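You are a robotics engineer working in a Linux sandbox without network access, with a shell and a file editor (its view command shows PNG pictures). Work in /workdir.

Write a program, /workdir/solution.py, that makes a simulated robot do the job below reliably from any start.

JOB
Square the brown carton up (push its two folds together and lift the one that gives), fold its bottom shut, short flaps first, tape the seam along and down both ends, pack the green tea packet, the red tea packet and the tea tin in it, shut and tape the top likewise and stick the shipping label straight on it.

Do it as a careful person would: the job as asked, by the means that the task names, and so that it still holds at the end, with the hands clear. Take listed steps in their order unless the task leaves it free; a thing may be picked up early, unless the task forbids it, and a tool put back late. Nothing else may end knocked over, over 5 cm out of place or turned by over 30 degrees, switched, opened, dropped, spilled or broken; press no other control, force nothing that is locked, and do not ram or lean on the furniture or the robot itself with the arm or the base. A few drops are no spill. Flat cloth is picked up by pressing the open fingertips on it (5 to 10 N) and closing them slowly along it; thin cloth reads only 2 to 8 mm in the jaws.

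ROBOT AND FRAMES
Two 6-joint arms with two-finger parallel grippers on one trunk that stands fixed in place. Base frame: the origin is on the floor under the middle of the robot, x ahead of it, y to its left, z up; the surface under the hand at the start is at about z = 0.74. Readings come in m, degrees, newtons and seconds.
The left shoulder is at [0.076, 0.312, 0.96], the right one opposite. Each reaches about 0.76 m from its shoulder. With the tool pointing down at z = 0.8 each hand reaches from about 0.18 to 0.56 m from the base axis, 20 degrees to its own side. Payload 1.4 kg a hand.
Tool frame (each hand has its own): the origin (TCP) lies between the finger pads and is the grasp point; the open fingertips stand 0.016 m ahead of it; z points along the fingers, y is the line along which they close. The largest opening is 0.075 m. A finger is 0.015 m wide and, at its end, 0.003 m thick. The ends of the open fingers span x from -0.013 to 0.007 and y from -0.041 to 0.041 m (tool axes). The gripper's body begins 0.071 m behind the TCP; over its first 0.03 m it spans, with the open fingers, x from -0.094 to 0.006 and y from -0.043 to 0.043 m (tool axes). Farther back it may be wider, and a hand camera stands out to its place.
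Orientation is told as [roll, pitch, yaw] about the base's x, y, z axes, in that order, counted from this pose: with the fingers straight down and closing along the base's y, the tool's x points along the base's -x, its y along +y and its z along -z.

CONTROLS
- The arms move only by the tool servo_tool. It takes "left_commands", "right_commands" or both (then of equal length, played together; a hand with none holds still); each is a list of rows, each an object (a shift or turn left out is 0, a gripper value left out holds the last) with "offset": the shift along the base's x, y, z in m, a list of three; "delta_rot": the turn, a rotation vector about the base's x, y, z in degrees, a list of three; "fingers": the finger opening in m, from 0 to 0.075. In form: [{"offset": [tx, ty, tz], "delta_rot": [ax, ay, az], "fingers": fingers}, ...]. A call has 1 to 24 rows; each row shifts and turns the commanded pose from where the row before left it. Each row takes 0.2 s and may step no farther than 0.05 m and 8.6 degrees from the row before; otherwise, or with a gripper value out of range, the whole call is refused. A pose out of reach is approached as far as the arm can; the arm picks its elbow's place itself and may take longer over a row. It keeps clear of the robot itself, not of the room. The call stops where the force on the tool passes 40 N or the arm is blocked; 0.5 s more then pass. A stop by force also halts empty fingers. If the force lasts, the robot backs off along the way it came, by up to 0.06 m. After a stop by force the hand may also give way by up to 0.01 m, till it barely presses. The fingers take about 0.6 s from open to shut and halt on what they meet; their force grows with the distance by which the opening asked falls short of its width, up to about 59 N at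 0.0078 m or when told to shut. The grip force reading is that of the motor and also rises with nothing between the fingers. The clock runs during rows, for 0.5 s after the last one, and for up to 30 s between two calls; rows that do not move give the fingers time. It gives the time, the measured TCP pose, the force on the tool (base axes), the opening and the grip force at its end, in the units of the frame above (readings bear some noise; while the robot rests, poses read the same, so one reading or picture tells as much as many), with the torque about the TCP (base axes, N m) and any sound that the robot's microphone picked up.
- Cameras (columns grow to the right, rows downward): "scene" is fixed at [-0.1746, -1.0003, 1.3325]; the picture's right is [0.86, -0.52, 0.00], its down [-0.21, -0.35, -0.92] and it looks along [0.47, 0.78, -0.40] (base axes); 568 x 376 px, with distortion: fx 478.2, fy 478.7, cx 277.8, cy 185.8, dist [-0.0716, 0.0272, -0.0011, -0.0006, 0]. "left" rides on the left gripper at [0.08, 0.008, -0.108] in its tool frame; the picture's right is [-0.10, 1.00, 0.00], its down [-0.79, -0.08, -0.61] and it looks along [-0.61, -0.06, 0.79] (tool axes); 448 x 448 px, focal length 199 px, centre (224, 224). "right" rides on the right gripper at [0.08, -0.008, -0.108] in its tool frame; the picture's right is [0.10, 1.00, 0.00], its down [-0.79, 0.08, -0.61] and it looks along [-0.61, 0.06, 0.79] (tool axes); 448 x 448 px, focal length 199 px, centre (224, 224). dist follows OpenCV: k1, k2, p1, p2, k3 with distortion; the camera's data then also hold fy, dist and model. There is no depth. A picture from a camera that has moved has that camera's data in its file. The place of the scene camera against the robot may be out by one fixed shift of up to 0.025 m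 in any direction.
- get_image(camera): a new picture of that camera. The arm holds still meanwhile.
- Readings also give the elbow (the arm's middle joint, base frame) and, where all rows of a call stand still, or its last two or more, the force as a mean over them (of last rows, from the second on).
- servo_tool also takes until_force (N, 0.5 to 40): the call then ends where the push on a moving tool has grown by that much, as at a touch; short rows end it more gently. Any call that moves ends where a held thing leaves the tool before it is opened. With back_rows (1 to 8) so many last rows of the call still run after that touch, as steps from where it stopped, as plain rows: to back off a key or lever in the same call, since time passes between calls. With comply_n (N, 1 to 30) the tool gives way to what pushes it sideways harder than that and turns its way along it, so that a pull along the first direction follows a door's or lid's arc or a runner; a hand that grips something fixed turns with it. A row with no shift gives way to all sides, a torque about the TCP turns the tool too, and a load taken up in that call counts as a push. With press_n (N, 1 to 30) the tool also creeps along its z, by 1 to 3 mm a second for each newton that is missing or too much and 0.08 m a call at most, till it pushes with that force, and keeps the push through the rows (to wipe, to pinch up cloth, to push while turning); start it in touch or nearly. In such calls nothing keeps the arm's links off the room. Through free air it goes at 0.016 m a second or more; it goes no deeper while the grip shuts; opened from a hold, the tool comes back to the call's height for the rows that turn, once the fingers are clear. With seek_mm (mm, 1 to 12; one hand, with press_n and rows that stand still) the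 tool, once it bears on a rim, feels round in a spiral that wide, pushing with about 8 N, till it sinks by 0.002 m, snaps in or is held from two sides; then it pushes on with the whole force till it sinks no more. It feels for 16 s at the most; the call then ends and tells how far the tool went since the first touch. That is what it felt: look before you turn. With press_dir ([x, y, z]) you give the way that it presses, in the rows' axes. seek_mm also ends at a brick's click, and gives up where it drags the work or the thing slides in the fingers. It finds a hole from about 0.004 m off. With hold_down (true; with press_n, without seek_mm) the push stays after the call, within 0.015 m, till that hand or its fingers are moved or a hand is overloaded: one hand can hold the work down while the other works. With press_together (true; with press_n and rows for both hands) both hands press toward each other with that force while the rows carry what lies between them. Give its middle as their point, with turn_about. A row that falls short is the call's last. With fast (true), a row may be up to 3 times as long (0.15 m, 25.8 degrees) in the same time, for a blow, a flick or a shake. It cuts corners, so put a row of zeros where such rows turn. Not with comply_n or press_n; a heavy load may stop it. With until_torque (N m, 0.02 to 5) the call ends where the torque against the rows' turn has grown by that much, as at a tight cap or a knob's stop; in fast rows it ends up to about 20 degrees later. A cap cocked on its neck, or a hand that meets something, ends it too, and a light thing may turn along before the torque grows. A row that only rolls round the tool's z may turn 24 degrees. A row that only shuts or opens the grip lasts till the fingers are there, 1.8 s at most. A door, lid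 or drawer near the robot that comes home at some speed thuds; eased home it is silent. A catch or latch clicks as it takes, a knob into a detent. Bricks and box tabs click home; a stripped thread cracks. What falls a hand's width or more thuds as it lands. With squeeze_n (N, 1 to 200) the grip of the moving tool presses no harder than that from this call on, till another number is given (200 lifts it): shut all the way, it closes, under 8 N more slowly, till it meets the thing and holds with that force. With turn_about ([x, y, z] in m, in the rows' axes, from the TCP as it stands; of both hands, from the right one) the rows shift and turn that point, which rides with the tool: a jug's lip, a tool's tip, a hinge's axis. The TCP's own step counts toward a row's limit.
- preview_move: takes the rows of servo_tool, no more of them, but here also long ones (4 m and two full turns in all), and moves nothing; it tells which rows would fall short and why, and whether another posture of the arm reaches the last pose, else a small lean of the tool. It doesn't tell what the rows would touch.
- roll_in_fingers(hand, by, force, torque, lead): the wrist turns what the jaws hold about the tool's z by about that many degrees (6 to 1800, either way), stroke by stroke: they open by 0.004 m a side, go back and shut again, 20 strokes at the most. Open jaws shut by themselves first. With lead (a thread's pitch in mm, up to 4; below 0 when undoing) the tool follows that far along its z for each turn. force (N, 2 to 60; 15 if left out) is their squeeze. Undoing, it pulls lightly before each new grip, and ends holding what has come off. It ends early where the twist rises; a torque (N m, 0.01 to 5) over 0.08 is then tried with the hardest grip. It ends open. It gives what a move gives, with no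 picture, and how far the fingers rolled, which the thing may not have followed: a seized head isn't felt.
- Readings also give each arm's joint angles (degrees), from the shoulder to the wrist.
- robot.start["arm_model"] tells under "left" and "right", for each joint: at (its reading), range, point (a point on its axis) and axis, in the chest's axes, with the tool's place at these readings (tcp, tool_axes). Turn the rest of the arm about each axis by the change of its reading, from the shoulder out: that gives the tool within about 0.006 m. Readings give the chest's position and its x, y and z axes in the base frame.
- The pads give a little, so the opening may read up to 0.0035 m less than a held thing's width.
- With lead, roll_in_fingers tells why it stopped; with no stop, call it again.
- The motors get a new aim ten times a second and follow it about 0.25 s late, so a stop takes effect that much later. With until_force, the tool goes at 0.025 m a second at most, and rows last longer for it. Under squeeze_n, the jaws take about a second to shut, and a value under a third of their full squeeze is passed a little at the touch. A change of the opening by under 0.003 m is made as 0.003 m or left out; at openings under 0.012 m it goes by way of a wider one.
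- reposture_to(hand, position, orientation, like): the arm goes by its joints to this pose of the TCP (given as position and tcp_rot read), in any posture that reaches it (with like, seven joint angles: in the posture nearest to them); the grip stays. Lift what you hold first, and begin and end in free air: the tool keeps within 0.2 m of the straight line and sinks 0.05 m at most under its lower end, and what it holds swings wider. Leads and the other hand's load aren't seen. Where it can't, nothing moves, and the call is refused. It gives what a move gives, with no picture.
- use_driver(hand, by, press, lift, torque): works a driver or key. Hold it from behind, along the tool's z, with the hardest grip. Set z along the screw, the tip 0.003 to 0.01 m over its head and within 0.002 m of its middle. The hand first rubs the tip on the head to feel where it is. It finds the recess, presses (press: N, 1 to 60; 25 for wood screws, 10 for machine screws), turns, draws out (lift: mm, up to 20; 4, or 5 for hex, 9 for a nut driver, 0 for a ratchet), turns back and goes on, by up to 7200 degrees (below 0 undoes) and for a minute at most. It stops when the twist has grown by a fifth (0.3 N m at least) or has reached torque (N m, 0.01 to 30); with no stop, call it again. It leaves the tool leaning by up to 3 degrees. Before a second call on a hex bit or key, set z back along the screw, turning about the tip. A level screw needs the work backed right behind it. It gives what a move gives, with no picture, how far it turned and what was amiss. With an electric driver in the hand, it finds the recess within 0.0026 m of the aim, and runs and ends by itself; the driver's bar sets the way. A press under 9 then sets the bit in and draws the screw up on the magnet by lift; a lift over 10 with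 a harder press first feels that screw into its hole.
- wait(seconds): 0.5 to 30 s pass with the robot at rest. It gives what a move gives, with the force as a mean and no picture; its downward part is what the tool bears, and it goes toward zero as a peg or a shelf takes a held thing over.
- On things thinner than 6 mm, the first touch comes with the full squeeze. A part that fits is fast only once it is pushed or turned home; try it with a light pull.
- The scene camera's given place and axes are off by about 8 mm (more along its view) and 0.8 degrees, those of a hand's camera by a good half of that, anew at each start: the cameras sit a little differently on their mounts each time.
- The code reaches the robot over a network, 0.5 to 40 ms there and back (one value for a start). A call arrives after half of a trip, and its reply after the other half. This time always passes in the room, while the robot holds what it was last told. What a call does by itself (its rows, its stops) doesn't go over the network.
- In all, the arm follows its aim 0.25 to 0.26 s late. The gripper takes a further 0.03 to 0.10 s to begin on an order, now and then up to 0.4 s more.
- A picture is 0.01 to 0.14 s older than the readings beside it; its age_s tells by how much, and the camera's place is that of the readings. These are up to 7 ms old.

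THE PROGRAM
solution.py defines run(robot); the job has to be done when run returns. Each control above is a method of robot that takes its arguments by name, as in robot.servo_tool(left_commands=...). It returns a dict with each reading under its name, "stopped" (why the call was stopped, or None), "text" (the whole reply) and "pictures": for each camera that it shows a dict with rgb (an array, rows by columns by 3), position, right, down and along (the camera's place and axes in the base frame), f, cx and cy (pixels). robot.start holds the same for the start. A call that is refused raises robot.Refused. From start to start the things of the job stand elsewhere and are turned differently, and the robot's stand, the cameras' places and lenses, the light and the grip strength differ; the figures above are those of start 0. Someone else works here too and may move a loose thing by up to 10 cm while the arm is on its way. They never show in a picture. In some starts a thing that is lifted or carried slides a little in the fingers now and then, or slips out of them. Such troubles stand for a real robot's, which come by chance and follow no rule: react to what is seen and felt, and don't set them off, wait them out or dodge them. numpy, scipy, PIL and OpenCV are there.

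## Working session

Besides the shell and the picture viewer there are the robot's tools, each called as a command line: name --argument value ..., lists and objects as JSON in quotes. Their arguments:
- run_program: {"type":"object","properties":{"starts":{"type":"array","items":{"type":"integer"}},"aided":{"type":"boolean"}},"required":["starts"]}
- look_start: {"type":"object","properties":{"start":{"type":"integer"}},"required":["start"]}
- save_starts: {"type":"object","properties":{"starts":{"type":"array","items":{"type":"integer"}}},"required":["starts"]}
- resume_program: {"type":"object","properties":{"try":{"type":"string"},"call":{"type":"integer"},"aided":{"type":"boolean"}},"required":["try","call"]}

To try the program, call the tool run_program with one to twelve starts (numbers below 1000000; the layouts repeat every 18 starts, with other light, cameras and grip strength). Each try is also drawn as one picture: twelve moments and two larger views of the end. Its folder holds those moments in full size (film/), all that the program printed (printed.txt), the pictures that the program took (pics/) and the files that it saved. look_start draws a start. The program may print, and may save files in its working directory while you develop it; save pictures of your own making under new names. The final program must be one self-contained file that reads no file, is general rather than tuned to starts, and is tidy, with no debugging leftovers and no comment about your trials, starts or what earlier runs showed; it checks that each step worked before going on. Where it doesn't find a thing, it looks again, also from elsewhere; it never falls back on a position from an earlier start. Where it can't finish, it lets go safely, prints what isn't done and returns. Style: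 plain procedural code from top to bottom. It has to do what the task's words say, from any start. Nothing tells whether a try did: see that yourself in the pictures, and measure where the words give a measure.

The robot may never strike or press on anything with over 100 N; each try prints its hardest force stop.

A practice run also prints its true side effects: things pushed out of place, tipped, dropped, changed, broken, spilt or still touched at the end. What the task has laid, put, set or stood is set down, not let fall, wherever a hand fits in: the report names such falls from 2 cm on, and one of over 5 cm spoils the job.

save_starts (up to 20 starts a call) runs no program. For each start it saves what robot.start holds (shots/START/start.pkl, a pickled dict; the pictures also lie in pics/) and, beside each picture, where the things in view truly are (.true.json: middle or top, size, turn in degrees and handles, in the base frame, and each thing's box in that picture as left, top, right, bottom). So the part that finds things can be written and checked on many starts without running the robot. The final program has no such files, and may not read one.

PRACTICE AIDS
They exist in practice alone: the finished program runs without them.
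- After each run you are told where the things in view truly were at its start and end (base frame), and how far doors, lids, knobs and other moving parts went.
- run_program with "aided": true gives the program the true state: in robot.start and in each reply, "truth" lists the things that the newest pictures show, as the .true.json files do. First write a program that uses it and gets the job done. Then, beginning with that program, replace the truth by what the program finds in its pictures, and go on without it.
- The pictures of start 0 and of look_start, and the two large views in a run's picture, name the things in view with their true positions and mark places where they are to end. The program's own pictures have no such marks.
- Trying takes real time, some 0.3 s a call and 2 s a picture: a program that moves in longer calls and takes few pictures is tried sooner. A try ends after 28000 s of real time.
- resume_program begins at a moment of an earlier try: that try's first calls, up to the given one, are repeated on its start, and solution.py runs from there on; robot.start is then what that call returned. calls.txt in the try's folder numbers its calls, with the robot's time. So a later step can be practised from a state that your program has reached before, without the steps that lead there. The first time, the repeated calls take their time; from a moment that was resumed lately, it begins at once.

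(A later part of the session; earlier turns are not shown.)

run_program --starts '[1,2,3,5,6,8,10,11,12,13,14,15]' --aided true

```text
start 1: the program ran to its end; ended at 78 s after 41 calls; force stops 0; side effects: none; picture: runs/047_start1/film.png
truly, at the start (base frame, m): brown carton middle [0.429, -0.195, 0.742], turned -76.0 degrees; tea packet middle [0.346, 0.146, 0.768], turned -90.0 degrees; brown carton inside top [0.386, -0.206, 0.818], turned -76.0 degrees; tea packet middle [0.346, -0.016, 0.768], turned -90.0 degrees; tea tin middle [0.346, 0.065, 0.768], turned -90.0 degrees; shipping label middle [0.516, 0.065, 0.823], turned -90.0 degrees; parts board middle [0.446, 0.065, 0.744], turned -90.0 degrees; brown carton left bottom flap middle [0.339, -0.187, 0.748], turned to 0.0 degrees (shut 90.0, open 0.0); brown carton front bottom flap middle [0.343, -0.217, 0.742], turned to 0.1 degrees (shut 90.0, open 0.0); label feeder middle [0.542, 0.065, 0.785], turned -90.0 degrees; brown carton left wall middle [0.421, -0.166, 0.748], turned to 2.0 degrees (shut 90.0, open 0.0); tea towel middle [0.429, 0.296, 0.768], its own corners [[0.437, 0.395, 0.749], [0.537, 0.352, 0.745], [0.493, 0.296, 0.775], [0.313, 0.304, 0.745]], 17% lying open; washing tub middle [0.446, 0.315, 0.77], turned -90.0 degrees; brown carton back bottom flap middle [0.38, -0.362, 0.751], turned to 0.0 degrees (shut 90.0, open 0.0); brown carton left top flap middle [0.504, -0.145, 0.748], turned to 0.0 degrees (shut 90.0, open 0.0); brown carton front top flap middle [0.515, -0.173, 0.742], turned to 0.1 degrees (shut 90.0, open 0.0)
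truly, at the end (base frame, m): brown carton middle [0.429, -0.195, 0.742], turned -76.0 degrees; tea packet middle [0.346, 0.146, 0.768], turned -90.0 degrees; brown carton inside top [0.386, -0.206, 0.818], turned -76.0 degrees; tea packet middle [0.346, -0.016, 0.768], turned -90.0 degrees; tea tin middle [0.346, 0.065, 0.768], turned -90.0 degrees; shipping label middle [0.516, 0.065, 0.823], turned -90.0 degrees; brown carton back bottom flap middle [0.38, -0.362, 0.751], turned to 0.0 degrees (shut 90.0, open 0.0); brown carton right bottom flap middle [0.391, -0.39, 0.744], turned to -0.0 degrees (shut 90.0, open 0.0); tea towel middle [0.429, 0.296, 0.768], its own corners [[0.437, 0.395, 0.749], [0.537, 0.352, 0.745], [0.493, 0.296, 0.775], [0.313, 0.304, 0.745]], 17% lying open; brown carton back wall middle [0.466, -0.34, 0.751], turned to 178.0 degrees (shut 90.0, open 0.0); washing tub middle [0.446, 0.315, 0.77], turned -90.0 degrees; brown carton front bottom flap middle [0.343, -0.217, 0.742], turned to 0.1 degrees (shut 90.0, open 0.0); brown carton right wall middle [0.473, -0.369, 0.744], turned to 2.0 degrees (shut 90.0, open 0.0); brown carton left bottom flap middle [0.339, -0.187, 0.748], turned to 0.0 degrees (shut 90.0, open 0.0); brown carton left wall middle [0.421, -0.166, 0.748], turned to 2.0 degrees (shut 90.0, open 0.0); red tape gun middle [0.436, -0.594, 0.777], turned -1.0 degrees
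truly, parts that move: brown carton left bottom flap turns from 90 (shut) to 0 (open) degrees: 0 at the start, 0 to 0 on the way, 0 at the end; brown carton front bottom flap turns from 90 (shut) to 0 (open) degrees: 0.1 at the start, 0.1 to 0.1 on the way, 0.1 at the end; brown carton left wall turns from 90 (shut) to 0 (open) degrees: 2 at the start, 2 to 2 on the way, 2 at the end; brown carton back bottom flap turns from 90 (shut) to 0 (open) degrees: 0 at the start, 0 to 0 on the way, 0 at the end; brown carton left top flap turns from 90 (shut) to 0 (open) degrees: 0 at the start, 0 to 0 on the way, 0 at the end; brown carton front top flap turns from 90 (shut) to 0 (open) degrees: 0.1 at the start, 0.1 to 0.1 on the way, 0.1 at the end; brown carton back wall turns from 90 (shut) to 0 (open) degrees: 178 at the start, 178 to 178 on the way, 178 at the end; brown carton right bottom flap turns from 90 (shut) to 0 (open) degrees: -0 at the start, -0 to -0 on the way, -0 at the end

start 2: the program ran to its end; ended at 78 s after 41 calls; force stops 0; side effects: none; picture: runs/047_start2/film.png
truly, at the start (base frame, m): brown carton middle [0.4, -0.09, 0.742], turned -75.0 degrees; tea packet middle [0.346, 0.246, 0.768], turned -90.0 degrees; brown carton inside top [0.357, -0.102, 0.818], turned -75.0 degrees; tea packet middle [0.346, 0.084, 0.768], turned -90.0 degrees; tea tin middle [0.346, 0.165, 0.768], turned -90.0 degrees; shipping label middle [0.516, 0.165, 0.823], turned -90.0 degrees; brown carton left bottom flap middle [0.311, -0.084, 0.748], turned to 0.0 degrees (shut 90.0, open 0.0); brown carton front bottom flap middle [0.315, -0.114, 0.742], turned to 0.0 degrees (shut 90.0, open 0.0); brown carton left wall middle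 [0.392, -0.061, 0.748], turned to 2.0 degrees (shut 90.0, open 0.0); brown carton left top flap middle [0.474, -0.039, 0.748], turned to 0.0 degrees (shut 90.0, open 0.0); brown carton front top flap middle [0.486, -0.067, 0.742], turned to 0.0 degrees (shut 90.0, open 0.0); brown carton back bottom flap middle [0.354, -0.258, 0.751], turned to 0.0 degrees (shut 90.0, open 0.0); parts board middle [0.446, 0.165, 0.744], turned -90.0 degrees; brown carton back wall middle [0.44, -0.235, 0.751], turned to 178.0 degrees (shut 90.0, open 0.0); brown carton right bottom flap middle [0.366, -0.286, 0.744], turned to -0.0 degrees (shut 90.0, open 0.0); label feeder middle [0.542, 0.165, 0.785], turned -90.0 degrees
truly, at the end (base frame, m): tea packet middle [0.346, 0.246, 0.768], turned -90.0 degrees; brown carton inside top [0.357, -0.102, 0.818], turned -75.0 degrees; tea packet middle [0.346, 0.084, 0.768], turned -90.0 degrees; tea tin middle [0.346, 0.165, 0.768], turned -90.0 degrees; shipping label middle [0.516, 0.165, 0.823], turned -90.0 degrees; tea towel middle [0.429, 0.396, 0.768], its own corners [[0.437, 0.495, 0.749], [0.537, 0.452, 0.745], [0.493, 0.396, 0.775], [0.313, 0.404, 0.745]], 17% lying open; brown carton back bottom flap middle [0.354, -0.258, 0.751], turned to 0.0 degrees (shut 90.0, open 0.0); brown carton right bottom flap middle [0.366, -0.286, 0.744], turned to -0.0 degrees (shut 90.0, open 0.0); red tape gun middle [0.444, -0.484, 0.777], turned -2.0 degrees; washing tub middle [0.446, 0.415, 0.77], turned -90.0 degrees; brown carton right wall middle [0.448, -0.264, 0.744], turned to 2.0 degrees (shut 90.0, open 0.0); brown carton back wall middle [0.44, -0.235, 0.751], turned to 178.0 degrees (shut 90.0, open 0.0); parts board middle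 [0.445, -0.487, 0.744], turned -92.0 degrees; brown carton right top flap middle [0.53, -0.241, 0.744], turned to -0.0 degrees (shut 90.0, open 0.0); brown carton front bottom flap middle [0.315, -0.114, 0.742], turned to 0.0 degrees (shut 90.0, open 0.0); brown carton back top flap middle [0.526, -0.211, 0.751], turned to 0.0 degrees (shut 90.0, open 0.0)
truly, parts that move: brown carton left bottom flap turns from 90 (shut) to 0 (open) degrees: 0 at the start, 0 to 0 on the way, 0 at the end; brown carton front bottom flap turns from 90 (shut) to 0 (open) degrees: 0 at the start, 0 to 0 on the way, 0 at the end; brown carton left wall turns from 90 (shut) to 0 (open) degrees: 2 at the start, 2 to 2 on the way, 2 at the end; brown carton left top flap turns from 90 (shut) to 0 (open) degrees: 0 at the start, 0 to 0 on the way, 0 at the end; brown carton front top flap turns from 90 (shut) to 0 (open) degrees: 0 at the start, 0 to 0 on the way, 0 at the end; brown carton back bottom flap turns from 90 (shut) to 0 (open) degrees: 0 at the start, 0 to 0 on the way, 0 at the end; brown carton back wall turns from 90 (shut) to 0 (open) degrees: 178 at the start, 178 to 178 on the way, 178 at the end; brown carton right bottom flap turns from 90 (shut) to 0 (open) degrees: -0 at the start, -0 to -0 on the way, -0 at the end

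start 3: the program ran to its end; ended at 77 s after 41 calls; force stops 0; side effects: none; picture: runs/047_start3/film.png
truly, at the start (base frame, m): brown carton middle [0.398, -0.2, 0.742], turned -82.0 degrees; tea packet middle [0.346, 0.146, 0.768], turned -90.0 degrees; brown carton inside top [0.353, -0.206, 0.818], turned -82.0 degrees; tea packet middle [0.346, -0.016, 0.768], turned -90.0 degrees; tea tin middle [0.346, 0.065, 0.768], turned -90.0 degrees; shipping label middle [0.516, 0.065, 0.823], turned -90.0 degrees; brown carton left bottom flap middle [0.309, -0.182, 0.748], turned to 0.0 degrees (shut 90.0, open 0.0); brown carton left wall middle [0.393, -0.17, 0.748], turned to 2.0 degrees (shut 90.0, open 0.0); brown carton front bottom flap middle [0.31, -0.212, 0.742], turned to 0.0 degrees (shut 90.0, open 0.0); brown carton left top flap middle [0.478, -0.159, 0.748], turned to 0.0 degrees (shut 90.0, open 0.0); parts board middle [0.446, 0.065, 0.744], turned -90.0 degrees; brown carton front top flap middle [0.486, -0.188, 0.742], turned to 0.0 degrees (shut 90.0, open 0.0); brown carton back bottom flap middle [0.33, -0.361, 0.751], turned to 0.0 degrees (shut 90.0, open 0.0); brown carton back wall middle [0.418, -0.349, 0.751], turned to 178.0 degrees (shut 90.0, open 0.0); tea towel middle [0.429, 0.296, 0.768], its own corners [[0.437, 0.395, 0.749], [0.537, 0.352, 0.745], [0.493, 0.296, 0.775], [0.313, 0.304, 0.745]], 17% lying open; brown carton right bottom flap middle [0.338, -0.39, 0.744], turned to -0.0 degrees (shut 90.0, open 0.0)
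truly, at the end (base frame, m): brown carton middle [0.398, -0.2, 0.742], turned -82.0 degrees; tea packet middle [0.346, 0.146, 0.768], turned -90.0 degrees; brown carton inside top [0.353, -0.206, 0.818], turned -82.0 degrees; tea packet middle [0.346, -0.016, 0.768], turned -90.0 degrees; tea tin middle [0.346, 0.065, 0.768], turned -90.0 degrees; shipping label middle [0.516, 0.065, 0.823], turned -90.0 degrees; tea towel middle [0.429, 0.296, 0.768], its own corners [[0.437, 0.395, 0.749], [0.537, 0.352, 0.745], [0.493, 0.296, 0.775], [0.313, 0.304, 0.745]], 17% lying open; brown carton back bottom flap middle [0.33, -0.361, 0.751], turned to 0.0 degrees (shut 90.0, open 0.0); brown carton right bottom flap middle [0.338, -0.39, 0.744], turned to -0.0 degrees (shut 90.0, open 0.0); washing tub middle [0.446, 0.315, 0.77], turned -90.0 degrees; brown carton back wall middle [0.418, -0.349, 0.751], turned to 178.0 degrees (shut 90.0, open 0.0); brown carton right wall middle [0.422, -0.379, 0.744], turned to 2.0 degrees (shut 90.0, open 0.0); brown carton front bottom flap middle [0.31, -0.212, 0.742], turned to 0.0 degrees (shut 90.0, open 0.0); brown carton left bottom flap middle [0.309, -0.182, 0.748], turned to 0.0 degrees (shut 90.0, open 0.0); brown carton back top flap middle [0.506, -0.336, 0.751], turned to 0.0 degrees (shut 90.0, open 0.0); brown carton left wall middle [0.393, -0.17, 0.748], turned to 2.0 degrees (shut 90.0, open 0.0)
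truly, parts that move: brown carton left bottom flap turns from 90 (shut) to 0 (open) degrees: 0 at the start, 0 to 0 on the way, 0 at the end; brown carton left wall turns from 90 (shut) to 0 (open) degrees: 2 at the start, 2 to 2 on the way, 2 at the end; brown carton front bottom flap turns from 90 (shut) to 0 (open) degrees: 0 at the start, 0 to 0 on the way, 0 at the end; brown carton left top flap turns from 90 (shut) to 0 (open) degrees: 0 at the start, 0 to 0 on the way, 0 at the end; brown carton front top flap turns from 90 (shut) to 0 (open) degrees: 0 at the start, 0 to 0 on the way, 0 at the end; brown carton back bottom flap turns from 90 (shut) to 0 (open) degrees: 0 at the start, 0 to 0 on the way, 0 at the end; brown carton back wall turns from 90 (shut) to 0 (open) degrees: 178 at the start, 178 to 178 on the way, 178 at the end; brown carton right bottom flap turns from 90 (shut) to 0 (open) degrees: -0 at the start, -0 to -0 on the way, -0 at the end

start 5: the program ran to its end; ended at 78 s after 41 calls; force stops 0; side effects: none; picture: runs/047_start5/film.png
truly, at the start (base frame, m): tea packet middle [0.38, 0.232, 0.768], turned -90.0 degrees; brown carton inside top [0.45, -0.124, 0.818], turned -83.0 degrees; tea packet middle [0.38, 0.07, 0.768], turned -90.0 degrees; tea tin middle [0.38, 0.151, 0.768], turned -90.0 degrees; shipping label middle [0.55, 0.151, 0.823], turned -90.0 degrees; brown carton left bottom flap middle [0.407, -0.099, 0.748], turned to 0.0 degrees (shut 90.0, open 0.0); brown carton front bottom flap middle [0.407, -0.129, 0.742], turned to 0.0 degrees (shut 90.0, open 0.0); parts board middle [0.48, 0.151, 0.744], turned -90.0 degrees; brown carton left wall middle [0.491, -0.089, 0.748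], turned to 2.0 degrees (shut 90.0, open 0.0); brown carton back bottom flap middle [0.424, -0.278, 0.751], turned to 0.0 degrees (shut 90.0, open 0.0); brown carton right bottom flap middle [0.431, -0.307, 0.744], turned to -0.0 degrees (shut 90.0, open 0.0); label feeder middle [0.576, 0.151, 0.785], turned -90.0 degrees; brown carton back wall middle [0.512, -0.267, 0.751], turned to 178.0 degrees (shut 90.0, open 0.0); brown carton left top flap middle [0.576, -0.079, 0.748], turned to 0.0 degrees (shut 90.0, open 0.0); brown carton right wall middle [0.516, -0.298, 0.744], turned to 2.0 degrees (shut 90.0, open 0.0); tea towel middle [0.479, 0.396, 0.768], its own corners [[0.487, 0.495, 0.749], [0.587, 0.452, 0.745], [0.543, 0.396, 0.775], [0.363, 0.404, 0.745]], 17% lying open
truly, at the end (base frame, m): tea packet middle [0.38, 0.232, 0.768], turned -90.0 degrees; brown carton inside top [0.45, -0.124, 0.818], turned -83.0 degrees; tea packet middle [0.38, 0.07, 0.768], turned -90.0 degrees; tea tin middle [0.38, 0.151, 0.768], turned -90.0 degrees; shipping label middle [0.55, 0.151, 0.823], turned -90.0 degrees; tea towel middle [0.479, 0.396, 0.768], its own corners [[0.487, 0.495, 0.749], [0.587, 0.452, 0.745], [0.543, 0.396, 0.775], [0.363, 0.404, 0.745]], 17% lying open; brown carton back bottom flap middle [0.424, -0.278, 0.751], turned to 0.0 degrees (shut 90.0, open 0.0); brown carton right bottom flap middle [0.431, -0.307, 0.744], turned to -0.0 degrees (shut 90.0, open 0.0); washing tub middle [0.496, 0.415, 0.77], turned -90.0 degrees; red tape gun middle [0.502, -0.496, 0.777], turned 3.0 degrees; brown carton back wall middle [0.512, -0.267, 0.751], turned to 178.0 degrees (shut 90.0, open 0.0); brown carton right wall middle [0.516, -0.298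, 0.744], turned to 2.0 degrees (shut 90.0, open 0.0); parts board middle [0.504, -0.499, 0.744], turned -87.0 degrees; brown carton front bottom flap middle [0.407, -0.129, 0.742], turned to 0.0 degrees (shut 90.0, open 0.0); parts board middle [0.48, 0.151, 0.744], turned -90.0 degrees; brown carton left bottom flap middle [0.407, -0.099, 0.748], turned to 0.0 degrees (shut 90.0, open 0.0)
truly, parts that move: brown carton left bottom flap turns from 90 (shut) to 0 (open) degrees: 0 at the start, 0 to 0 on the way, 0 at the end; brown carton front bottom flap turns from 90 (shut) to 0 (open) degrees: 0 at the start, 0 to 0 on the way, 0 at the end; brown carton left wall turns from 90 (shut) to 0 (open) degrees: 2 at the start, 2 to 2 on the way, 2 at the end; brown carton back bottom flap turns from 90 (shut) to 0 (open) degrees: 0 at the start, 0 to 0 on the way, 0 at the end; brown carton right bottom flap turns from 90 (shut) to 0 (open) degrees: -0 at the start, -0 to -0 on the way, -0 at the end; brown carton back wall turns from 90 (shut) to 0 (open) degrees: 178 at the start, 178 to 178 on the way, 178 at the end; brown carton left top flap turns from 90 (shut) to 0 (open) degrees: 0 at the start, 0 to 0 on the way, 0 at the end; brown carton right wall turns from 90 (shut) to 0 (open) degrees: 2 at the start, 2 to 2 on the way, 2 at the end

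start 6: the program ran to its end; ended at 76 s after 41 calls; force stops 0; side effects: none; picture: runs/047_start6/film.png
truly, at the start (base frame, m): brown carton middle [0.396, -0.252, 0.742], turned -99.0 degrees; tea packet middle [0.332, 0.092, 0.768], turned -89.0 degrees; brown carton inside top [0.352, -0.246, 0.818], turned -99.0 degrees; tea packet middle [0.336, -0.07, 0.768], turned -89.0 degrees; tea tin middle [0.334, 0.011, 0.768], turned -89.0 degrees; shipping label middle [0.504, 0.015, 0.823], turned -89.0 degrees; brown carton left bottom flap middle [0.317, -0.21, 0.748], turned to 0.0 degrees (shut 90.0, open 0.0); brown carton front bottom flap middle [0.308, -0.239, 0.742], turned to 0.0 degrees (shut 90.0, open 0.0); brown carton left wall middle [0.4, -0.223, 0.748], turned to 2.0 degrees (shut 90.0, open 0.0); brown carton back bottom flap middle [0.285, -0.387, 0.751], turned to 0.0 degrees (shut 90.0, open 0.0); brown carton back wall middle [0.373, -0.401, 0.751], turned to 178.0 degrees (shut 90.0, open 0.0); brown carton left top flap middle [0.484, -0.235, 0.748], turned to 0.0 degrees (shut 90.0, open 0.0); brown carton front top flap middle [0.484, -0.266, 0.742], turned to 0.0 degrees (shut 90.0, open 0.0); tea towel middle [0.429, 0.246, 0.768], its own corners [[0.437, 0.345, 0.749], [0.537, 0.303, 0.745], [0.493, 0.246, 0.775], [0.313, 0.254, 0.745]], 17% lying open; brown carton back top flap middle [0.461, -0.414, 0.751], turned to 0.0 degrees (shut 90.0, open 0.0); washing tub middle [0.446, 0.265, 0.77], turned -90.0 degrees
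truly, at the end (base frame, m): brown carton middle [0.396, -0.252, 0.742], turned -99.0 degrees; tea packet middle [0.332, 0.092, 0.768], turned -89.0 degrees; brown carton inside top [0.352, -0.246, 0.818], turned -99.0 degrees; tea packet middle [0.336, -0.07, 0.768], turned -89.0 degrees; tea tin middle [0.334, 0.011, 0.768], turned -89.0 degrees; shipping label middle [0.504, 0.015, 0.823], turned -89.0 degrees; brown carton back bottom flap middle [0.285, -0.387, 0.751], turned to 0.0 degrees (shut 90.0, open 0.0); brown carton back wall middle [0.373, -0.401, 0.751], turned to 178.0 degrees (shut 90.0, open 0.0); tea towel middle [0.429, 0.246, 0.768], its own corners [[0.437, 0.345, 0.749], [0.537, 0.303, 0.745], [0.493, 0.246, 0.775], [0.313, 0.254, 0.745]], 17% lying open; brown carton front bottom flap middle [0.308, -0.239, 0.742], turned to 0.0 degrees (shut 90.0, open 0.0); washing tub middle [0.446, 0.265, 0.77], turned -90.0 degrees; brown carton back top flap middle [0.461, -0.414, 0.751], turned to 0.0 degrees (shut 90.0, open 0.0); brown carton left bottom flap middle [0.317, -0.21, 0.748], turned to 0.0 degrees (shut 90.0, open 0.0); brown carton left wall middle [0.4, -0.223, 0.748], turned to 2.0 degrees (shut 90.0, open 0.0); brown carton front top flap middle [0.484, -0.266, 0.742], turned to 0.0 degrees (shut 90.0, open 0.0); brown carton left top flap middle [0.484, -0.235, 0.748], turned to 0.0 degrees (shut 90.0, open 0.0)
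truly, parts that move: brown carton left bottom flap turns from 90 (shut) to 0 (open) degrees: 0 at the start, 0 to 0 on the way, 0 at the end; brown carton front bottom flap turns from 90 (shut) to 0 (open) degrees: 0 at the start, 0 to 0 on the way, 0 at the end; brown carton left wall turns from 90 (shut) to 0 (open) degrees: 2 at the start, 2 to 2 on the way, 2 at the end; brown carton back bottom flap turns from 90 (shut) to 0 (open) degrees: 0 at the start, 0 to 0 on the way, 0 at the end; brown carton back wall turns from 90 (shut) to 0 (open) degrees: 178 at the start, 178 to 178 on the way, 178 at the end; brown carton left top flap turns from 90 (shut) to 0 (open) degrees: 0 at the start, 0 to 0 on the way, 0 at the end; brown carton front top flap turns from 90 (shut) to 0 (open) degrees: 0 at the start, 0 to 0 on the way, 0 at the end; brown carton back top flap turns from 90 (shut) to 0 (open) degrees: 0 at the start, 0 to 0 on the way, 0 at the end

start 8: the program ran to its end; ended at 78 s after 41 calls; force stops 0; side effects: none; picture: runs/047_start8/film.png
truly, at the start (base frame, m): tea packet middle [0.396, 0.246, 0.768], turned -90.0 degrees; brown carton inside top [0.398, -0.123, 0.818], turned -95.0 degrees; tea packet middle [0.396, 0.084, 0.768], turned -90.0 degrees; tea tin middle [0.396, 0.165, 0.768], turned -90.0 degrees; shipping label middle [0.566, 0.165, 0.823], turned -90.0 degrees; brown carton left bottom flap middle [0.361, -0.089, 0.748], turned to 0.0 degrees (shut 90.0, open 0.0); brown carton front bottom flap middle [0.354, -0.119, 0.742], turned to 0.0 degrees (shut 90.0, open 0.0); brown carton left wall middle [0.445, -0.097, 0.748], turned to 2.0 degrees (shut 90.0, open 0.0); brown carton back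 bottom flap middle [0.34, -0.268, 0.751], turned to 0.0 degrees (shut 90.0, open 0.0); parts board middle [0.496, 0.165, 0.744], turned -90.0 degrees; brown carton back wall middle [0.429, -0.276, 0.751], turned to 178.0 degrees (shut 90.0, open 0.0); brown carton left top flap middle [0.53, -0.105, 0.748], turned to 0.0 degrees (shut 90.0, open 0.0); label feeder middle [0.592, 0.165, 0.785], turned -90.0 degrees; brown carton front top flap middle [0.531, -0.136, 0.742], turned to 0.0 degrees (shut 90.0, open 0.0); tea towel middle [0.479, 0.396, 0.768], its own corners [[0.487, 0.495, 0.749], [0.587, 0.452, 0.745], [0.543, 0.396, 0.775], [0.363, 0.404, 0.745]], 17% lying open; brown carton back top flap middle [0.517, -0.285, 0.751], turned to 0.0 degrees (shut 90.0, open 0.0)
truly, at the end (base frame, m): tea packet middle [0.396, 0.246, 0.768], turned -90.0 degrees; brown carton inside top [0.398, -0.123, 0.818], turned -95.0 degrees; tea packet middle [0.396, 0.084, 0.768], turned -90.0 degrees; tea tin middle [0.396, 0.165, 0.768], turned -90.0 degrees; shipping label middle [0.566, 0.165, 0.823], turned -90.0 degrees; brown carton back bottom flap middle [0.34, -0.268, 0.751], turned to 0.0 degrees (shut 90.0, open 0.0); brown carton back wall middle [0.429, -0.276, 0.751], turned to 178.0 degrees (shut 90.0, open 0.0); tea towel middle [0.479, 0.396, 0.768], its own corners [[0.487, 0.495, 0.749], [0.587, 0.452, 0.745], [0.543, 0.396, 0.775], [0.363, 0.404, 0.745]], 17% lying open; red tape gun middle [0.497, -0.495, 0.777], turned 3.0 degrees; washing tub middle [0.496, 0.415, 0.77], turned -90.0 degrees; brown carton back top flap middle [0.517, -0.285, 0.751], turned to 0.0 degrees (shut 90.0, open 0.0); parts board middle [0.499, -0.498, 0.744], turned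 -87.0 degrees; brown carton front bottom flap middle [0.354, -0.119, 0.742], turned to 0.0 degrees (shut 90.0, open 0.0); brown carton left bottom flap middle [0.361, -0.089, 0.748], turned to 0.0 degrees (shut 90.0, open 0.0); brown carton left wall middle [0.445, -0.097, 0.748], turned to 2.0 degrees (shut 90.0, open 0.0)
truly, parts that move: brown carton left bottom flap turns from 90 (shut) to 0 (open) degrees: 0 at the start, 0 to 0 on the way, 0 at the end; brown carton front bottom flap turns from 90 (shut) to 0 (open) degrees: 0 at the start, 0 to 0 on the way, 0 at the end; brown carton left wall turns from 90 (shut) to 0 (open) degrees: 2 at the start, 2 to 2 on the way, 2 at the end; brown carton back bottom flap turns from 90 (shut) to 0 (open) degrees: 0 at the start, 0 to 0 on the way, 0 at the end; brown carton back wall turns from 90 (shut) to 0 (open) degrees: 178 at the start, 178 to 178 on the way, 178 at the end; brown carton left top flap turns from 90 (shut) to 0 (open) degrees: 0 at the start, 0 to 0 on the way, 0 at the end; brown carton front top flap turns from 90 (shut) to 0 (open) degrees: 0 at the start, 0 to 0 on the way, 0 at the end; brown carton back top flap turns from 90 (shut) to 0 (open) degrees: 0 at the start, 0 to 0 on the way, 0 at the end

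start 10: the program ran to its end; ended at 78 s after 41 calls; force stops 0; side effects: none; picture: runs/047_start10/film.png
truly, at the start (base frame, m): tea packet middle [0.332, 0.192, 0.768], turned -93.0 degrees; brown carton inside top [0.418, -0.137, 0.818], turned -106.0 degrees; tea packet middle [0.323, 0.03, 0.768], turned -93.0 degrees; tea tin middle [0.328, 0.111, 0.768], turned -93.0 degrees; shipping label middle [0.497, 0.101, 0.823], turned -93.0 degrees; brown carton front bottom flap middle [0.375, -0.125, 0.742], turned to 0.0 degrees (shut 90.0, open 0.0); brown carton left bottom flap middle [0.387, -0.097, 0.748], turned to 0.0 degrees (shut 90.0, open 0.0); brown carton back bottom flap middle [0.335, -0.269, 0.751], turned to 0.0 degrees (shut 90.0, open 0.0); parts board middle [0.427, 0.105, 0.744], turned -93.0 degrees; brown carton left wall middle [0.469, -0.12, 0.748], turned to 2.0 degrees (shut 90.0, open 0.0); brown carton right bottom flap middle [0.33, -0.299, 0.744], turned to -0.0 degrees (shut 90.0, open 0.0); label feeder middle [0.523, 0.1, 0.785], turned -93.0 degrees; brown carton back wall middle [0.42, -0.293, 0.751], turned to 178.0 degrees (shut 90.0, open 0.0); brown carton right wall middle [0.412, -0.322, 0.744], turned to 2.0 degrees (shut 90.0, open 0.0); tea towel middle [0.429, 0.346, 0.768], its own corners [[0.437, 0.445, 0.749], [0.537, 0.403, 0.745], [0.493, 0.346, 0.775], [0.313, 0.354, 0.745]], 17% lying open; brown carton left top flap middle [0.55, -0.142, 0.748], turned to 0.0 degrees (shut 90.0, open 0.0)
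truly, at the end (base frame, m): tea packet middle [0.332, 0.192, 0.768], turned -93.0 degrees; brown carton inside top [0.418, -0.137, 0.818], turned -106.0 degrees; tea packet middle [0.323, 0.03, 0.768], turned -93.0 degrees; tea tin middle [0.328, 0.111, 0.768], turned -93.0 degrees; shipping label middle [0.497, 0.101, 0.823], turned -93.0 degrees; brown carton right bottom flap middle [0.33, -0.299, 0.744], turned to -0.0 degrees (shut 90.0, open 0.0); brown carton back bottom flap middle [0.335, -0.269, 0.751], turned to 0.0 degrees (shut 90.0, open 0.0); brown carton right wall middle [0.412, -0.322, 0.744], turned to 2.0 degrees (shut 90.0, open 0.0); tea towel middle [0.429, 0.346, 0.768], its own corners [[0.437, 0.445, 0.749], [0.537, 0.403, 0.745], [0.493, 0.346, 0.775], [0.313, 0.354, 0.745]], 17% lying open; brown carton back wall middle [0.42, -0.293, 0.751], turned to 178.0 degrees (shut 90.0, open 0.0); washing tub middle [0.446, 0.365, 0.77], turned -90.0 degrees; brown carton right top flap middle [0.494, -0.345, 0.744], turned to -0.0 degrees (shut 90.0, open 0.0); brown carton back top flap middle [0.506, -0.317, 0.751], turned to 0.0 degrees (shut 90.0, open 0.0); red tape gun middle [0.442, -0.555, 0.777], turned -4.0 degrees; parts board middle [0.443, -0.558, 0.744], turned -94.0 degrees; brown carton front bottom flap middle [0.375, -0.125, 0.742], turned to 0.0 degrees (shut 90.0, open 0.0)
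truly, parts that move: brown carton front bottom flap turns from 90 (shut) to 0 (open) degrees: 0 at the start, 0 to 0 on the way, 0 at the end; brown carton left bottom flap turns from 90 (shut) to 0 (open) degrees: 0 at the start, 0 to 0 on the way, 0 at the end; brown carton back bottom flap turns from 90 (shut) to 0 (open) degrees: 0 at the start, 0 to 0 on the way, 0 at the end; brown carton left wall turns from 90 (shut) to 0 (open) degrees: 2 at the start, 2 to 2 on the way, 2 at the end; brown carton right bottom flap turns from 90 (shut) to 0 (open) degrees: -0 at the start, -0 to -0 on the way, -0 at the end; brown carton back wall turns from 90 (shut) to 0 (open) degrees: 178 at the start, 178 to 178 on the way, 178 at the end; brown carton right wall turns from 90 (shut) to 0 (open) degrees: 2 at the start, 2 to 2 on the way, 2 at the end; brown carton left top flap turns from 90 (shut) to 0 (open) degrees: 0 at the start, 0 to 0 on the way, 0 at the end

start 11: the program ran to its end; ended at 77 s after 41 calls; force stops 0; side effects: none; picture: runs/047_start11/film.png
truly, at the start (base frame, m): tea packet middle [0.428, 0.192, 0.768], turned -88.0 degrees; brown carton inside top [0.468, -0.143, 0.818], turned -85.0 degrees; tea packet middle [0.433, 0.03, 0.768], turned -88.0 degrees; tea tin middle [0.43, 0.111, 0.768], turned -88.0 degrees; shipping label middle [0.6, 0.116, 0.823], turned -88.0 degrees; brown carton left bottom flap middle [0.425, -0.117, 0.748], turned to 0.0 degrees (shut 90.0, open 0.0); brown carton front bottom flap middle [0.424, -0.147, 0.742], turned to 0.0 degrees (shut 90.0, open 0.0); brown carton left wall middle [0.509, -0.109, 0.748], turned to 2.0 degrees (shut 90.0, open 0.0); brown carton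 back bottom flap middle [0.437, -0.297, 0.751], turned to 0.0 degrees (shut 90.0, open 0.0); tea towel middle [0.529, 0.346, 0.768], its own corners [[0.537, 0.445, 0.749], [0.637, 0.403, 0.745], [0.593, 0.346, 0.775], [0.413, 0.354, 0.745]], 17% lying open; washing tub middle [0.546, 0.365, 0.77], turned -90.0 degrees; brown carton right bottom flap middle [0.443, -0.326, 0.744], turned to -0.0 degrees (shut 90.0, open 0.0); brown carton back wall middle [0.525, -0.289, 0.751], turned to 178.0 degrees (shut 90.0, open 0.0); brown carton left top flap middle [0.594, -0.102, 0.748], turned to 0.0 degrees (shut 90.0, open 0.0); brown carton right wall middle [0.528, -0.319, 0.744], turned to 2.0 degrees (shut 90.0, open 0.0); brown carton front top flap middle [0.601, -0.132, 0.742], turned to 0.0 degrees (shut 90.0, open 0.0)
truly, at the end (base frame, m): brown carton middle [0.512, -0.139, 0.742], turned -85.0 degrees; tea packet middle [0.428, 0.192, 0.768], turned -88.0 degrees; brown carton inside top [0.468, -0.143, 0.818], turned -85.0 degrees; tea packet middle [0.433, 0.03, 0.768], turned -88.0 degrees; tea tin middle [0.43, 0.111, 0.768], turned -88.0 degrees; shipping label middle [0.6, 0.116, 0.823], turned -88.0 degrees; brown carton back bottom flap middle [0.437, -0.297, 0.751], turned to 0.0 degrees (shut 90.0, open 0.0); brown carton right bottom flap middle [0.443, -0.326, 0.744], turned to -0.0 degrees (shut 90.0, open 0.0); tea towel middle [0.529, 0.346, 0.768], its own corners [[0.537, 0.445, 0.749], [0.637, 0.403, 0.745], [0.593, 0.346, 0.775], [0.413, 0.354, 0.745]], 17% lying open; washing tub middle [0.546, 0.365, 0.77], turned -90.0 degrees; brown carton back wall middle [0.525, -0.289, 0.751], turned to 178.0 degrees (shut 90.0, open 0.0);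 brown carton right wall middle [0.528, -0.319, 0.744], turned to 2.0 degrees (shut 90.0, open 0.0); brown carton front bottom flap middle [0.424, -0.147, 0.742], turned to 0.0 degrees (shut 90.0, open 0.0); brown carton left bottom flap middle [0.425, -0.117, 0.748], turned to 0.0 degrees (shut 90.0, open 0.0); red tape gun middle [0.552, -0.546, 0.777], turned -3.0 degrees
truly, parts that move: brown carton left bottom flap turns from 90 (shut) to 0 (open) degrees: 0 at the start, 0 to 0 on the way, 0 at the end; brown carton front bottom flap turns from 90 (shut) to 0 (open) degrees: 0 at the start, 0 to 0 on the way, 0 at the end; brown carton left wall turns from 90 (shut) to 0 (open) degrees: 2 at the start, 2 to 2 on the way, 2 at the end; brown carton back bottom flap turns from 90 (shut) to 0 (open) degrees: 0 at the start, 0 to 0 on the way, 0 at the end; brown carton right bottom flap turns from 90 (shut) to 0 (open) degrees: -0 at the start, -0 to -0 on the way, -0 at the end; brown carton back wall turns from 90 (shut) to 0 (open) degrees: 178 at the start, 178 to 178 on the way, 178 at the end; brown carton left top flap turns from 90 (shut) to 0 (open) degrees: 0 at the start, 0 to 0 on the way, 0 at the end; brown carton right wall turns from 90 (shut) to 0 (open) degrees: 2 at the start, 2 to 2 on the way, 2 at the end

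start 12: the program ran to its end; ended at 77 s after 41 calls; force stops 0; side effects: none; picture: runs/047_start12/film.png
truly, at the start (base frame, m): tea packet middle [0.32, 0.141, 0.768], turned -86.0 degrees; brown carton inside top [0.401, -0.213, 0.818], turned -84.0 degrees; tea packet middle [0.33, -0.021, 0.768], turned -86.0 degrees; tea tin middle [0.325, 0.06, 0.768], turned -86.0 degrees; shipping label middle [0.495, 0.07, 0.823], turned -86.0 degrees; brown carton left bottom flap middle [0.358, -0.187, 0.748], turned to 0.0 degrees (shut 90.0, open 0.0); brown carton front bottom flap middle [0.357, -0.218, 0.742], turned to 0.0 degrees (shut 90.0, open 0.0); brown carton left wall middle [0.442, -0.179, 0.748], turned to 2.0 degrees (shut 90.0, open 0.0); parts board middle [0.425, 0.066, 0.744], turned -86.0 degrees; brown carton back bottom flap middle [0.373, -0.367, 0.751], turned to 0.0 degrees (shut 90.0, open 0.0); brown carton left top flap middle [0.527, -0.17, 0.748], turned to 0.0 degrees (shut 90.0, open 0.0); brown carton back wall middle [0.461, -0.358, 0.751], turned to 178.0 degrees (shut 90.0, open 0.0); brown carton front top flap middle [0.534, -0.2, 0.742], turned to 0.0 degrees (shut 90.0, open 0.0); brown carton right bottom flap middle [0.38, -0.396, 0.744], turned to -0.0 degrees (shut 90.0, open 0.0); label feeder middle [0.521, 0.072, 0.785], turned -86.0 degrees; brown carton right wall middle [0.464, -0.388, 0.744], turned to 2.0 degrees (shut 90.0, open 0.0)
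truly, at the end (base frame, m): brown carton middle [0.446, -0.209, 0.742], turned -84.0 degrees; tea packet middle [0.32, 0.141, 0.768], turned -86.0 degrees; brown carton inside top [0.401, -0.213, 0.818], turned -84.0 degrees; tea packet middle [0.33, -0.021, 0.768], turned -86.0 degrees; tea tin middle [0.325, 0.06, 0.768], turned -86.0 degrees; shipping label middle [0.495, 0.07, 0.823], turned -86.0 degrees; brown carton back bottom flap middle [0.373, -0.367, 0.751], turned to 0.0 degrees (shut 90.0, open 0.0); tea towel middle [0.429, 0.296, 0.768], its own corners [[0.437, 0.395, 0.749], [0.537, 0.352, 0.745], [0.493, 0.296, 0.775], [0.313, 0.304, 0.745]], 17% lying open; brown carton right bottom flap middle [0.38, -0.396, 0.744], turned to -0.0 degrees (shut 90.0, open 0.0); washing tub middle [0.446, 0.315, 0.77], turned -90.0 degrees; brown carton back wall middle [0.461, -0.358, 0.751], turned to 178.0 degrees (shut 90.0, open 0.0); brown carton right wall middle [0.464, -0.388, 0.744], turned to 2.0 degrees (shut 90.0, open 0.0); brown carton front bottom flap middle [0.357, -0.218, 0.742], turned to 0.0 degrees (shut 90.0, open 0.0); brown carton left bottom flap middle [0.358, -0.187, 0.748], turned to 0.0 degrees (shut 90.0, open 0.0); brown carton left wall middle [0.442, -0.179, 0.748], turned to 2.0 degrees (shut 90.0, open 0.0); brown carton back top flap middle [0.549, -0.349, 0.751], turned to 0.0 degrees (shut 90.0, open 0.0)
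truly, parts that move: brown carton left bottom flap turns from 90 (shut) to 0 (open) degrees: 0 at the start, 0 to 0 on the way, 0 at the end; brown carton front bottom flap turns from 90 (shut) to 0 (open) degrees: 0 at the start, 0 to 0 on the way, 0 at the end; brown carton left wall turns from 90 (shut) to 0 (open) degrees: 2 at the start, 2 to 2 on the way, 2 at the end; brown carton back bottom flap turns from 90 (shut) to 0 (open) degrees: 0 at the start, 0 to 0 on the way, 0 at the end; brown carton left top flap turns from 90 (shut) to 0 (open) degrees: 0 at the start, 0 to 0 on the way, 0 at the end; brown carton back wall turns from 90 (shut) to 0 (open) degrees: 178 at the start, 178 to 178 on the way, 178 at the end; brown carton front top flap turns from 90 (shut) to 0 (open) degrees: 0 at the start, 0 to 0 on the way, 0 at the end; brown carton right bottom flap turns from 90 (shut) to 0 (open) degrees: -0 at the start, -0 to -0 on the way, -0 at the end

start 13: the program ran to its end; ended at 77 s after 41 calls; force stops 0; side effects: none; picture: runs/047_start13/film.png
truly, at the start (base frame, m): brown carton middle [0.376, -0.195, 0.742], turned -90.0 degrees; tea packet middle [0.296, 0.146, 0.768], turned -90.0 degrees; brown carton inside top [0.331, -0.195, 0.818], turned -90.0 degrees; tea packet middle [0.296, -0.016, 0.768], turned -90.0 degrees; tea tin middle [0.296, 0.065, 0.768], turned -90.0 degrees; shipping label middle [0.466, 0.065, 0.823], turned -90.0 degrees; brown carton left wall middle [0.376, -0.165, 0.748], turned to 2.0 degrees (shut 90.0, open 0.0); brown carton left bottom flap middle [0.291, -0.165, 0.748], turned to 0.0 degrees (shut 90.0, open 0.0); brown carton front bottom flap middle [0.287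, -0.195, 0.742], turned to 0.0 degrees (shut 90.0, open 0.0); parts board middle [0.396, 0.065, 0.744], turned -90.0 degrees; label feeder middle [0.492, 0.065, 0.785], turned -90.0 degrees; brown carton left top flap middle [0.461, -0.165, 0.748], turned to 0.0 degrees (shut 90.0, open 0.0); brown carton back wall middle [0.376, -0.345, 0.751], turned to 178.0 degrees (shut 90.0, open 0.0); brown carton back bottom flap middle [0.287, -0.345, 0.751], turned to 0.0 degrees (shut 90.0, open 0.0); brown carton front top flap middle [0.465, -0.195, 0.742], turned to 0.0 degrees (shut 90.0, open 0.0); brown carton right wall middle [0.376, -0.375, 0.744], turned to 2.0 degrees (shut 90.0, open 0.0)
truly, at the end (base frame, m): brown carton middle [0.376, -0.195, 0.742], turned -90.0 degrees; tea packet middle [0.296, 0.146, 0.768], turned -90.0 degrees; brown carton inside top [0.331, -0.195, 0.818], turned -90.0 degrees; tea packet middle [0.296, -0.016, 0.768], turned -90.0 degrees; tea tin middle [0.296, 0.065, 0.768], turned -90.0 degrees; shipping label middle [0.466, 0.065, 0.823], turned -90.0 degrees; brown carton back bottom flap middle [0.287, -0.345, 0.751], turned to 0.0 degrees (shut 90.0, open 0.0); tea towel middle [0.379, 0.296, 0.768], its own corners [[0.387, 0.395, 0.749], [0.487, 0.352, 0.745], [0.443, 0.296, 0.775], [0.263, 0.304, 0.745]], 17% lying open; brown carton right bottom flap middle [0.291, -0.375, 0.744], turned to -0.0 degrees (shut 90.0, open 0.0); brown carton back wall middle [0.376, -0.345, 0.751], turned to 178.0 degrees (shut 90.0, open 0.0); brown carton right wall middle [0.376, -0.375, 0.744], turned to 2.0 degrees (shut 90.0, open 0.0); washing tub middle [0.396, 0.315, 0.77], turned -90.0 degrees; brown carton back top flap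 middle [0.465, -0.345, 0.751], turned to 0.0 degrees (shut 90.0, open 0.0); brown carton right top flap middle [0.461, -0.375, 0.744], turned to -0.0 degrees (shut 90.0, open 0.0); brown carton front bottom flap middle [0.287, -0.195, 0.742], turned to 0.0 degrees (shut 90.0, open 0.0); brown carton left bottom flap middle [0.291, -0.165, 0.748], turned to 0.0 degrees (shut 90.0, open 0.0)
truly, parts that move: brown carton left wall turns from 90 (shut) to 0 (open) degrees: 2 at the start, 2 to 2 on the way, 2 at the end; brown carton left bottom flap turns from 90 (shut) to 0 (open) degrees: 0 at the start, 0 to 0 on the way, 0 at the end; brown carton front bottom flap turns from 90 (shut) to 0 (open) degrees: 0 at the start, 0 to 0 on the way, 0 at the end; brown carton left top flap turns from 90 (shut) to 0 (open) degrees: 0 at the start, 0 to 0 on the way, 0 at the end; brown carton back wall turns from 90 (shut) to 0 (open) degrees: 178 at the start, 178 to 178 on the way, 178 at the end; brown carton back bottom flap turns from 90 (shut) to 0 (open) degrees: 0 at the start, 0 to 0 on the way, 0 at the end; brown carton front top flap turns from 90 (shut) to 0 (open) degrees: 0 at the start, 0 to 0 on the way, 0 at the end; brown carton right wall turns from 90 (shut) to 0 (open) degrees: 2 at the start, 2 to 2 on the way, 2 at the end

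start 14: the program ran to its end; ended at 76 s after 41 calls; force stops 0; side effects: none; picture: runs/047_start14/film.png
truly, at the start (base frame, m): tea packet middle [0.445, 0.182, 0.768], turned -92.0 degrees; brown carton inside top [0.486, -0.147, 0.818], turned -87.0 degrees; tea packet middle [0.438, 0.02, 0.768], turned -92.0 degrees; tea tin middle [0.441, 0.101, 0.768], turned -92.0 degrees; shipping label middle [0.611, 0.095, 0.823], turned -92.0 degrees; brown carton front bottom flap middle [0.442, -0.149, 0.742], turned to 0.0 degrees (shut 90.0, open 0.0); brown carton left bottom flap middle [0.444, -0.119, 0.748], turned to 0.0 degrees (shut 90.0, open 0.0); brown carton back bottom flap middle [0.449, -0.299, 0.751], turned to 0.0 degrees (shut 90.0, open 0.0); brown carton right bottom flap middle [0.454, -0.329, 0.744], turned to -0.0 degrees (shut 90.0, open 0.0); brown carton left wall middle [0.529, -0.115, 0.748], turned to 2.0 degrees (shut 90.0, open 0.0); brown carton back wall middle [0.538, -0.294, 0.751], turned to 178.0 degrees (shut 90.0, open 0.0); brown carton right wall middle [0.539, -0.325, 0.744], turned to 2.0 degrees (shut 90.0, open 0.0); brown carton left top flap middle [0.614, -0.111, 0.748], turned to 0.0 degrees (shut 90.0, open 0.0); brown carton front top flap middle [0.619, -0.141, 0.742], turned to 0.0 degrees (shut 90.0, open 0.0); brown carton back top flap middle [0.626, -0.29, 0.751], turned to 0.0 degrees (shut 90.0, open 0.0); tea towel middle [0.529, 0.346, 0.768], its own corners [[0.537, 0.445, 0.749], [0.637, 0.402, 0.745], [0.593, 0.346, 0.775], [0.413, 0.354, 0.745]], 17% lying open
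truly, at the end (base frame, m): tea packet middle [0.445, 0.182, 0.768], turned -92.0 degrees; brown carton inside top [0.486, -0.147, 0.818], turned -87.0 degrees; tea packet middle [0.438, 0.02, 0.768], turned -92.0 degrees; tea tin middle [0.441, 0.101, 0.768], turned -92.0 degrees; shipping label middle [0.611, 0.095, 0.823], turned -92.0 degrees; brown carton back bottom flap middle [0.449, -0.299, 0.751], turned to 0.0 degrees (shut 90.0, open 0.0); brown carton right bottom flap middle [0.454, -0.329, 0.744], turned to -0.0 degrees (shut 90.0, open 0.0); tea towel middle [0.529, 0.346, 0.768], its own corners [[0.537, 0.445, 0.749], [0.637, 0.402, 0.745], [0.593, 0.346, 0.775], [0.413, 0.354, 0.745]], 17% lying open; washing tub middle [0.546, 0.365, 0.77], turned -90.0 degrees; brown carton back wall middle [0.538, -0.294, 0.751], turned to 178.0 degrees (shut 90.0, open 0.0); brown carton right wall middle [0.539, -0.325, 0.744], turned to 2.0 degrees (shut 90.0, open 0.0); brown carton front bottom flap middle [0.442, -0.149, 0.742], turned to 0.0 degrees (shut 90.0, open 0.0); red tape gun middle [0.531, -0.548, 0.777], turned -4.0 degrees; brown carton left bottom flap middle [0.444, -0.119, 0.748], turned to 0.0 degrees (shut 90.0, open 0.0)
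truly, parts that move: brown carton front bottom flap turns from 90 (shut) to 0 (open) degrees: 0 at the start, 0 to 0 on the way, 0 at the end; brown carton left bottom flap turns from 90 (shut) to 0 (open) degrees: 0 at the start, 0 to 0 on the way, 0 at the end; brown carton back bottom flap turns from 90 (shut) to 0 (open) degrees: 0 at the start, 0 to 0 on the way, 0 at the end; brown carton right bottom flap turns from 90 (shut) to 0 (open) degrees: -0 at the start, -0 to -0 on the way, -0 at the end; brown carton left wall turns from 90 (shut) to 0 (open) degrees: 2 at the start, 2 to 2 on the way, 2 at the end; brown carton back wall turns from 90 (shut) to 0 (open) degrees: 178 at the start, 178 to 178 on the way, 178 at the end; brown carton right wall turns from 90 (shut) to 0 (open) degrees: 2 at the start, 2 to 2 on the way, 2 at the end; brown carton left top flap turns from 90 (shut) to 0 (open) degrees: 0 at the start, 0 to 0 on the way, 0 at the end

start 15: the program ran to its end; ended at 78 s after 41 calls; force stops 0; side effects: none; picture: runs/047_start15/film.png
truly, at the start (base frame, m): brown carton middle [0.422, -0.164, 0.742], turned -79.0 degrees; tea packet middle [0.324, 0.198, 0.768], turned -91.0 degrees; brown carton inside top [0.379, -0.173, 0.818], turned -79.0 degrees; tea packet middle [0.322, 0.036, 0.768], turned -91.0 degrees; tea tin middle [0.323, 0.117, 0.768], turned -91.0 degrees; shipping label middle [0.493, 0.115, 0.823], turned -91.0 degrees; parts board middle [0.423, 0.116, 0.744], turned -91.0 degrees; label feeder middle [0.519, 0.114, 0.785], turned -91.0 degrees; brown carton left bottom flap middle [0.333, -0.151, 0.748], turned to 0.0 degrees (shut 90.0, open 0.0); brown carton front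 bottom flap middle [0.335, -0.182, 0.742], turned to 0.0 degrees (shut 90.0, open 0.0); brown carton left wall middle [0.417, -0.135, 0.748], turned to 2.0 degrees (shut 90.0, open 0.0); tea towel middle [0.429, 0.346, 0.768], its own corners [[0.437, 0.445, 0.749], [0.537, 0.402, 0.745], [0.493, 0.346, 0.775], [0.313, 0.354, 0.745]], 17% lying open; brown carton left top flap middle [0.5, -0.118, 0.748], turned to 0.0 degrees (shut 90.0, open 0.0); washing tub middle [0.446, 0.365, 0.77], turned -90.0 degrees; brown carton back bottom flap middle [0.365, -0.329, 0.751], turned to 0.0 degrees (shut 90.0, open 0.0); brown carton front top flap middle [0.51, -0.147, 0.742], turned to 0.0 degrees (shut 90.0, open 0.0)
truly, at the end (base frame, m): brown carton middle [0.422, -0.164, 0.742], turned -79.0 degrees; tea packet middle [0.324, 0.198, 0.768], turned -91.0 degrees; brown carton inside top [0.379, -0.173, 0.818], turned -79.0 degrees; tea packet middle [0.322, 0.036, 0.768], turned -91.0 degrees; tea tin middle [0.323, 0.117, 0.768], turned -91.0 degrees; shipping label middle [0.493, 0.115, 0.823], turned -91.0 degrees; tea towel middle [0.429, 0.346, 0.768], its own corners [[0.437, 0.445, 0.749], [0.537, 0.402, 0.745], [0.493, 0.346, 0.775], [0.313, 0.354, 0.745]], 17% lying open; brown carton back bottom flap middle [0.365, -0.329, 0.751], turned to 0.0 degrees (shut 90.0, open 0.0); brown carton right bottom flap middle [0.374, -0.357, 0.744], turned to -0.0 degrees (shut 90.0, open 0.0); washing tub middle [0.446, 0.365, 0.77], turned -90.0 degrees; brown carton back wall middle [0.452, -0.311, 0.751], turned to 178.0 degrees (shut 90.0, open 0.0); brown carton right wall middle [0.458, -0.341, 0.744], turned to 2.0 degrees (shut 90.0, open 0.0); brown carton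 front bottom flap middle [0.335, -0.182, 0.742], turned to 0.0 degrees (shut 90.0, open 0.0); red tape gun middle [0.451, -0.552, 0.777], turned 4.0 degrees; brown carton left bottom flap middle [0.333, -0.151, 0.748], turned to 0.0 degrees (shut 90.0, open 0.0); brown carton back top flap middle [0.539, -0.294, 0.751], turned to 0.0 degrees (shut 90.0, open 0.0)
truly, parts that move: brown carton left bottom flap turns from 90 (shut) to 0 (open) degrees: 0 at the start, 0 to 0 on the way, 0 at the end; brown carton front bottom flap turns from 90 (shut) to 0 (open) degrees: 0 at the start, 0 to 0 on the way, 0 at the end; brown carton left wall turns from 90 (shut) to 0 (open) degrees: 2 at the start, 2 to 2 on the way, 2 at the end; brown carton left top flap turns from 90 (shut) to 0 (open) degrees: 0 at the start, 0 to 0 on the way, 0 at the end; brown carton back bottom flap turns from 90 (shut) to 0 (open) degrees: 0 at the start, 0 to 0 on the way, 0 at the end; brown carton front top flap turns from 90 (shut) to 0 (open) degrees: 0 at the start, 0 to 0 on the way, 0 at the end; brown carton back wall turns from 90 (shut) to 0 (open) degrees: 178 at the start, 178 to 178 on the way, 178 at the end; brown carton right bottom flap turns from 90 (shut) to 0 (open) degrees: -0 at the start, -0 to -0 on the way, -0 at the end
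```

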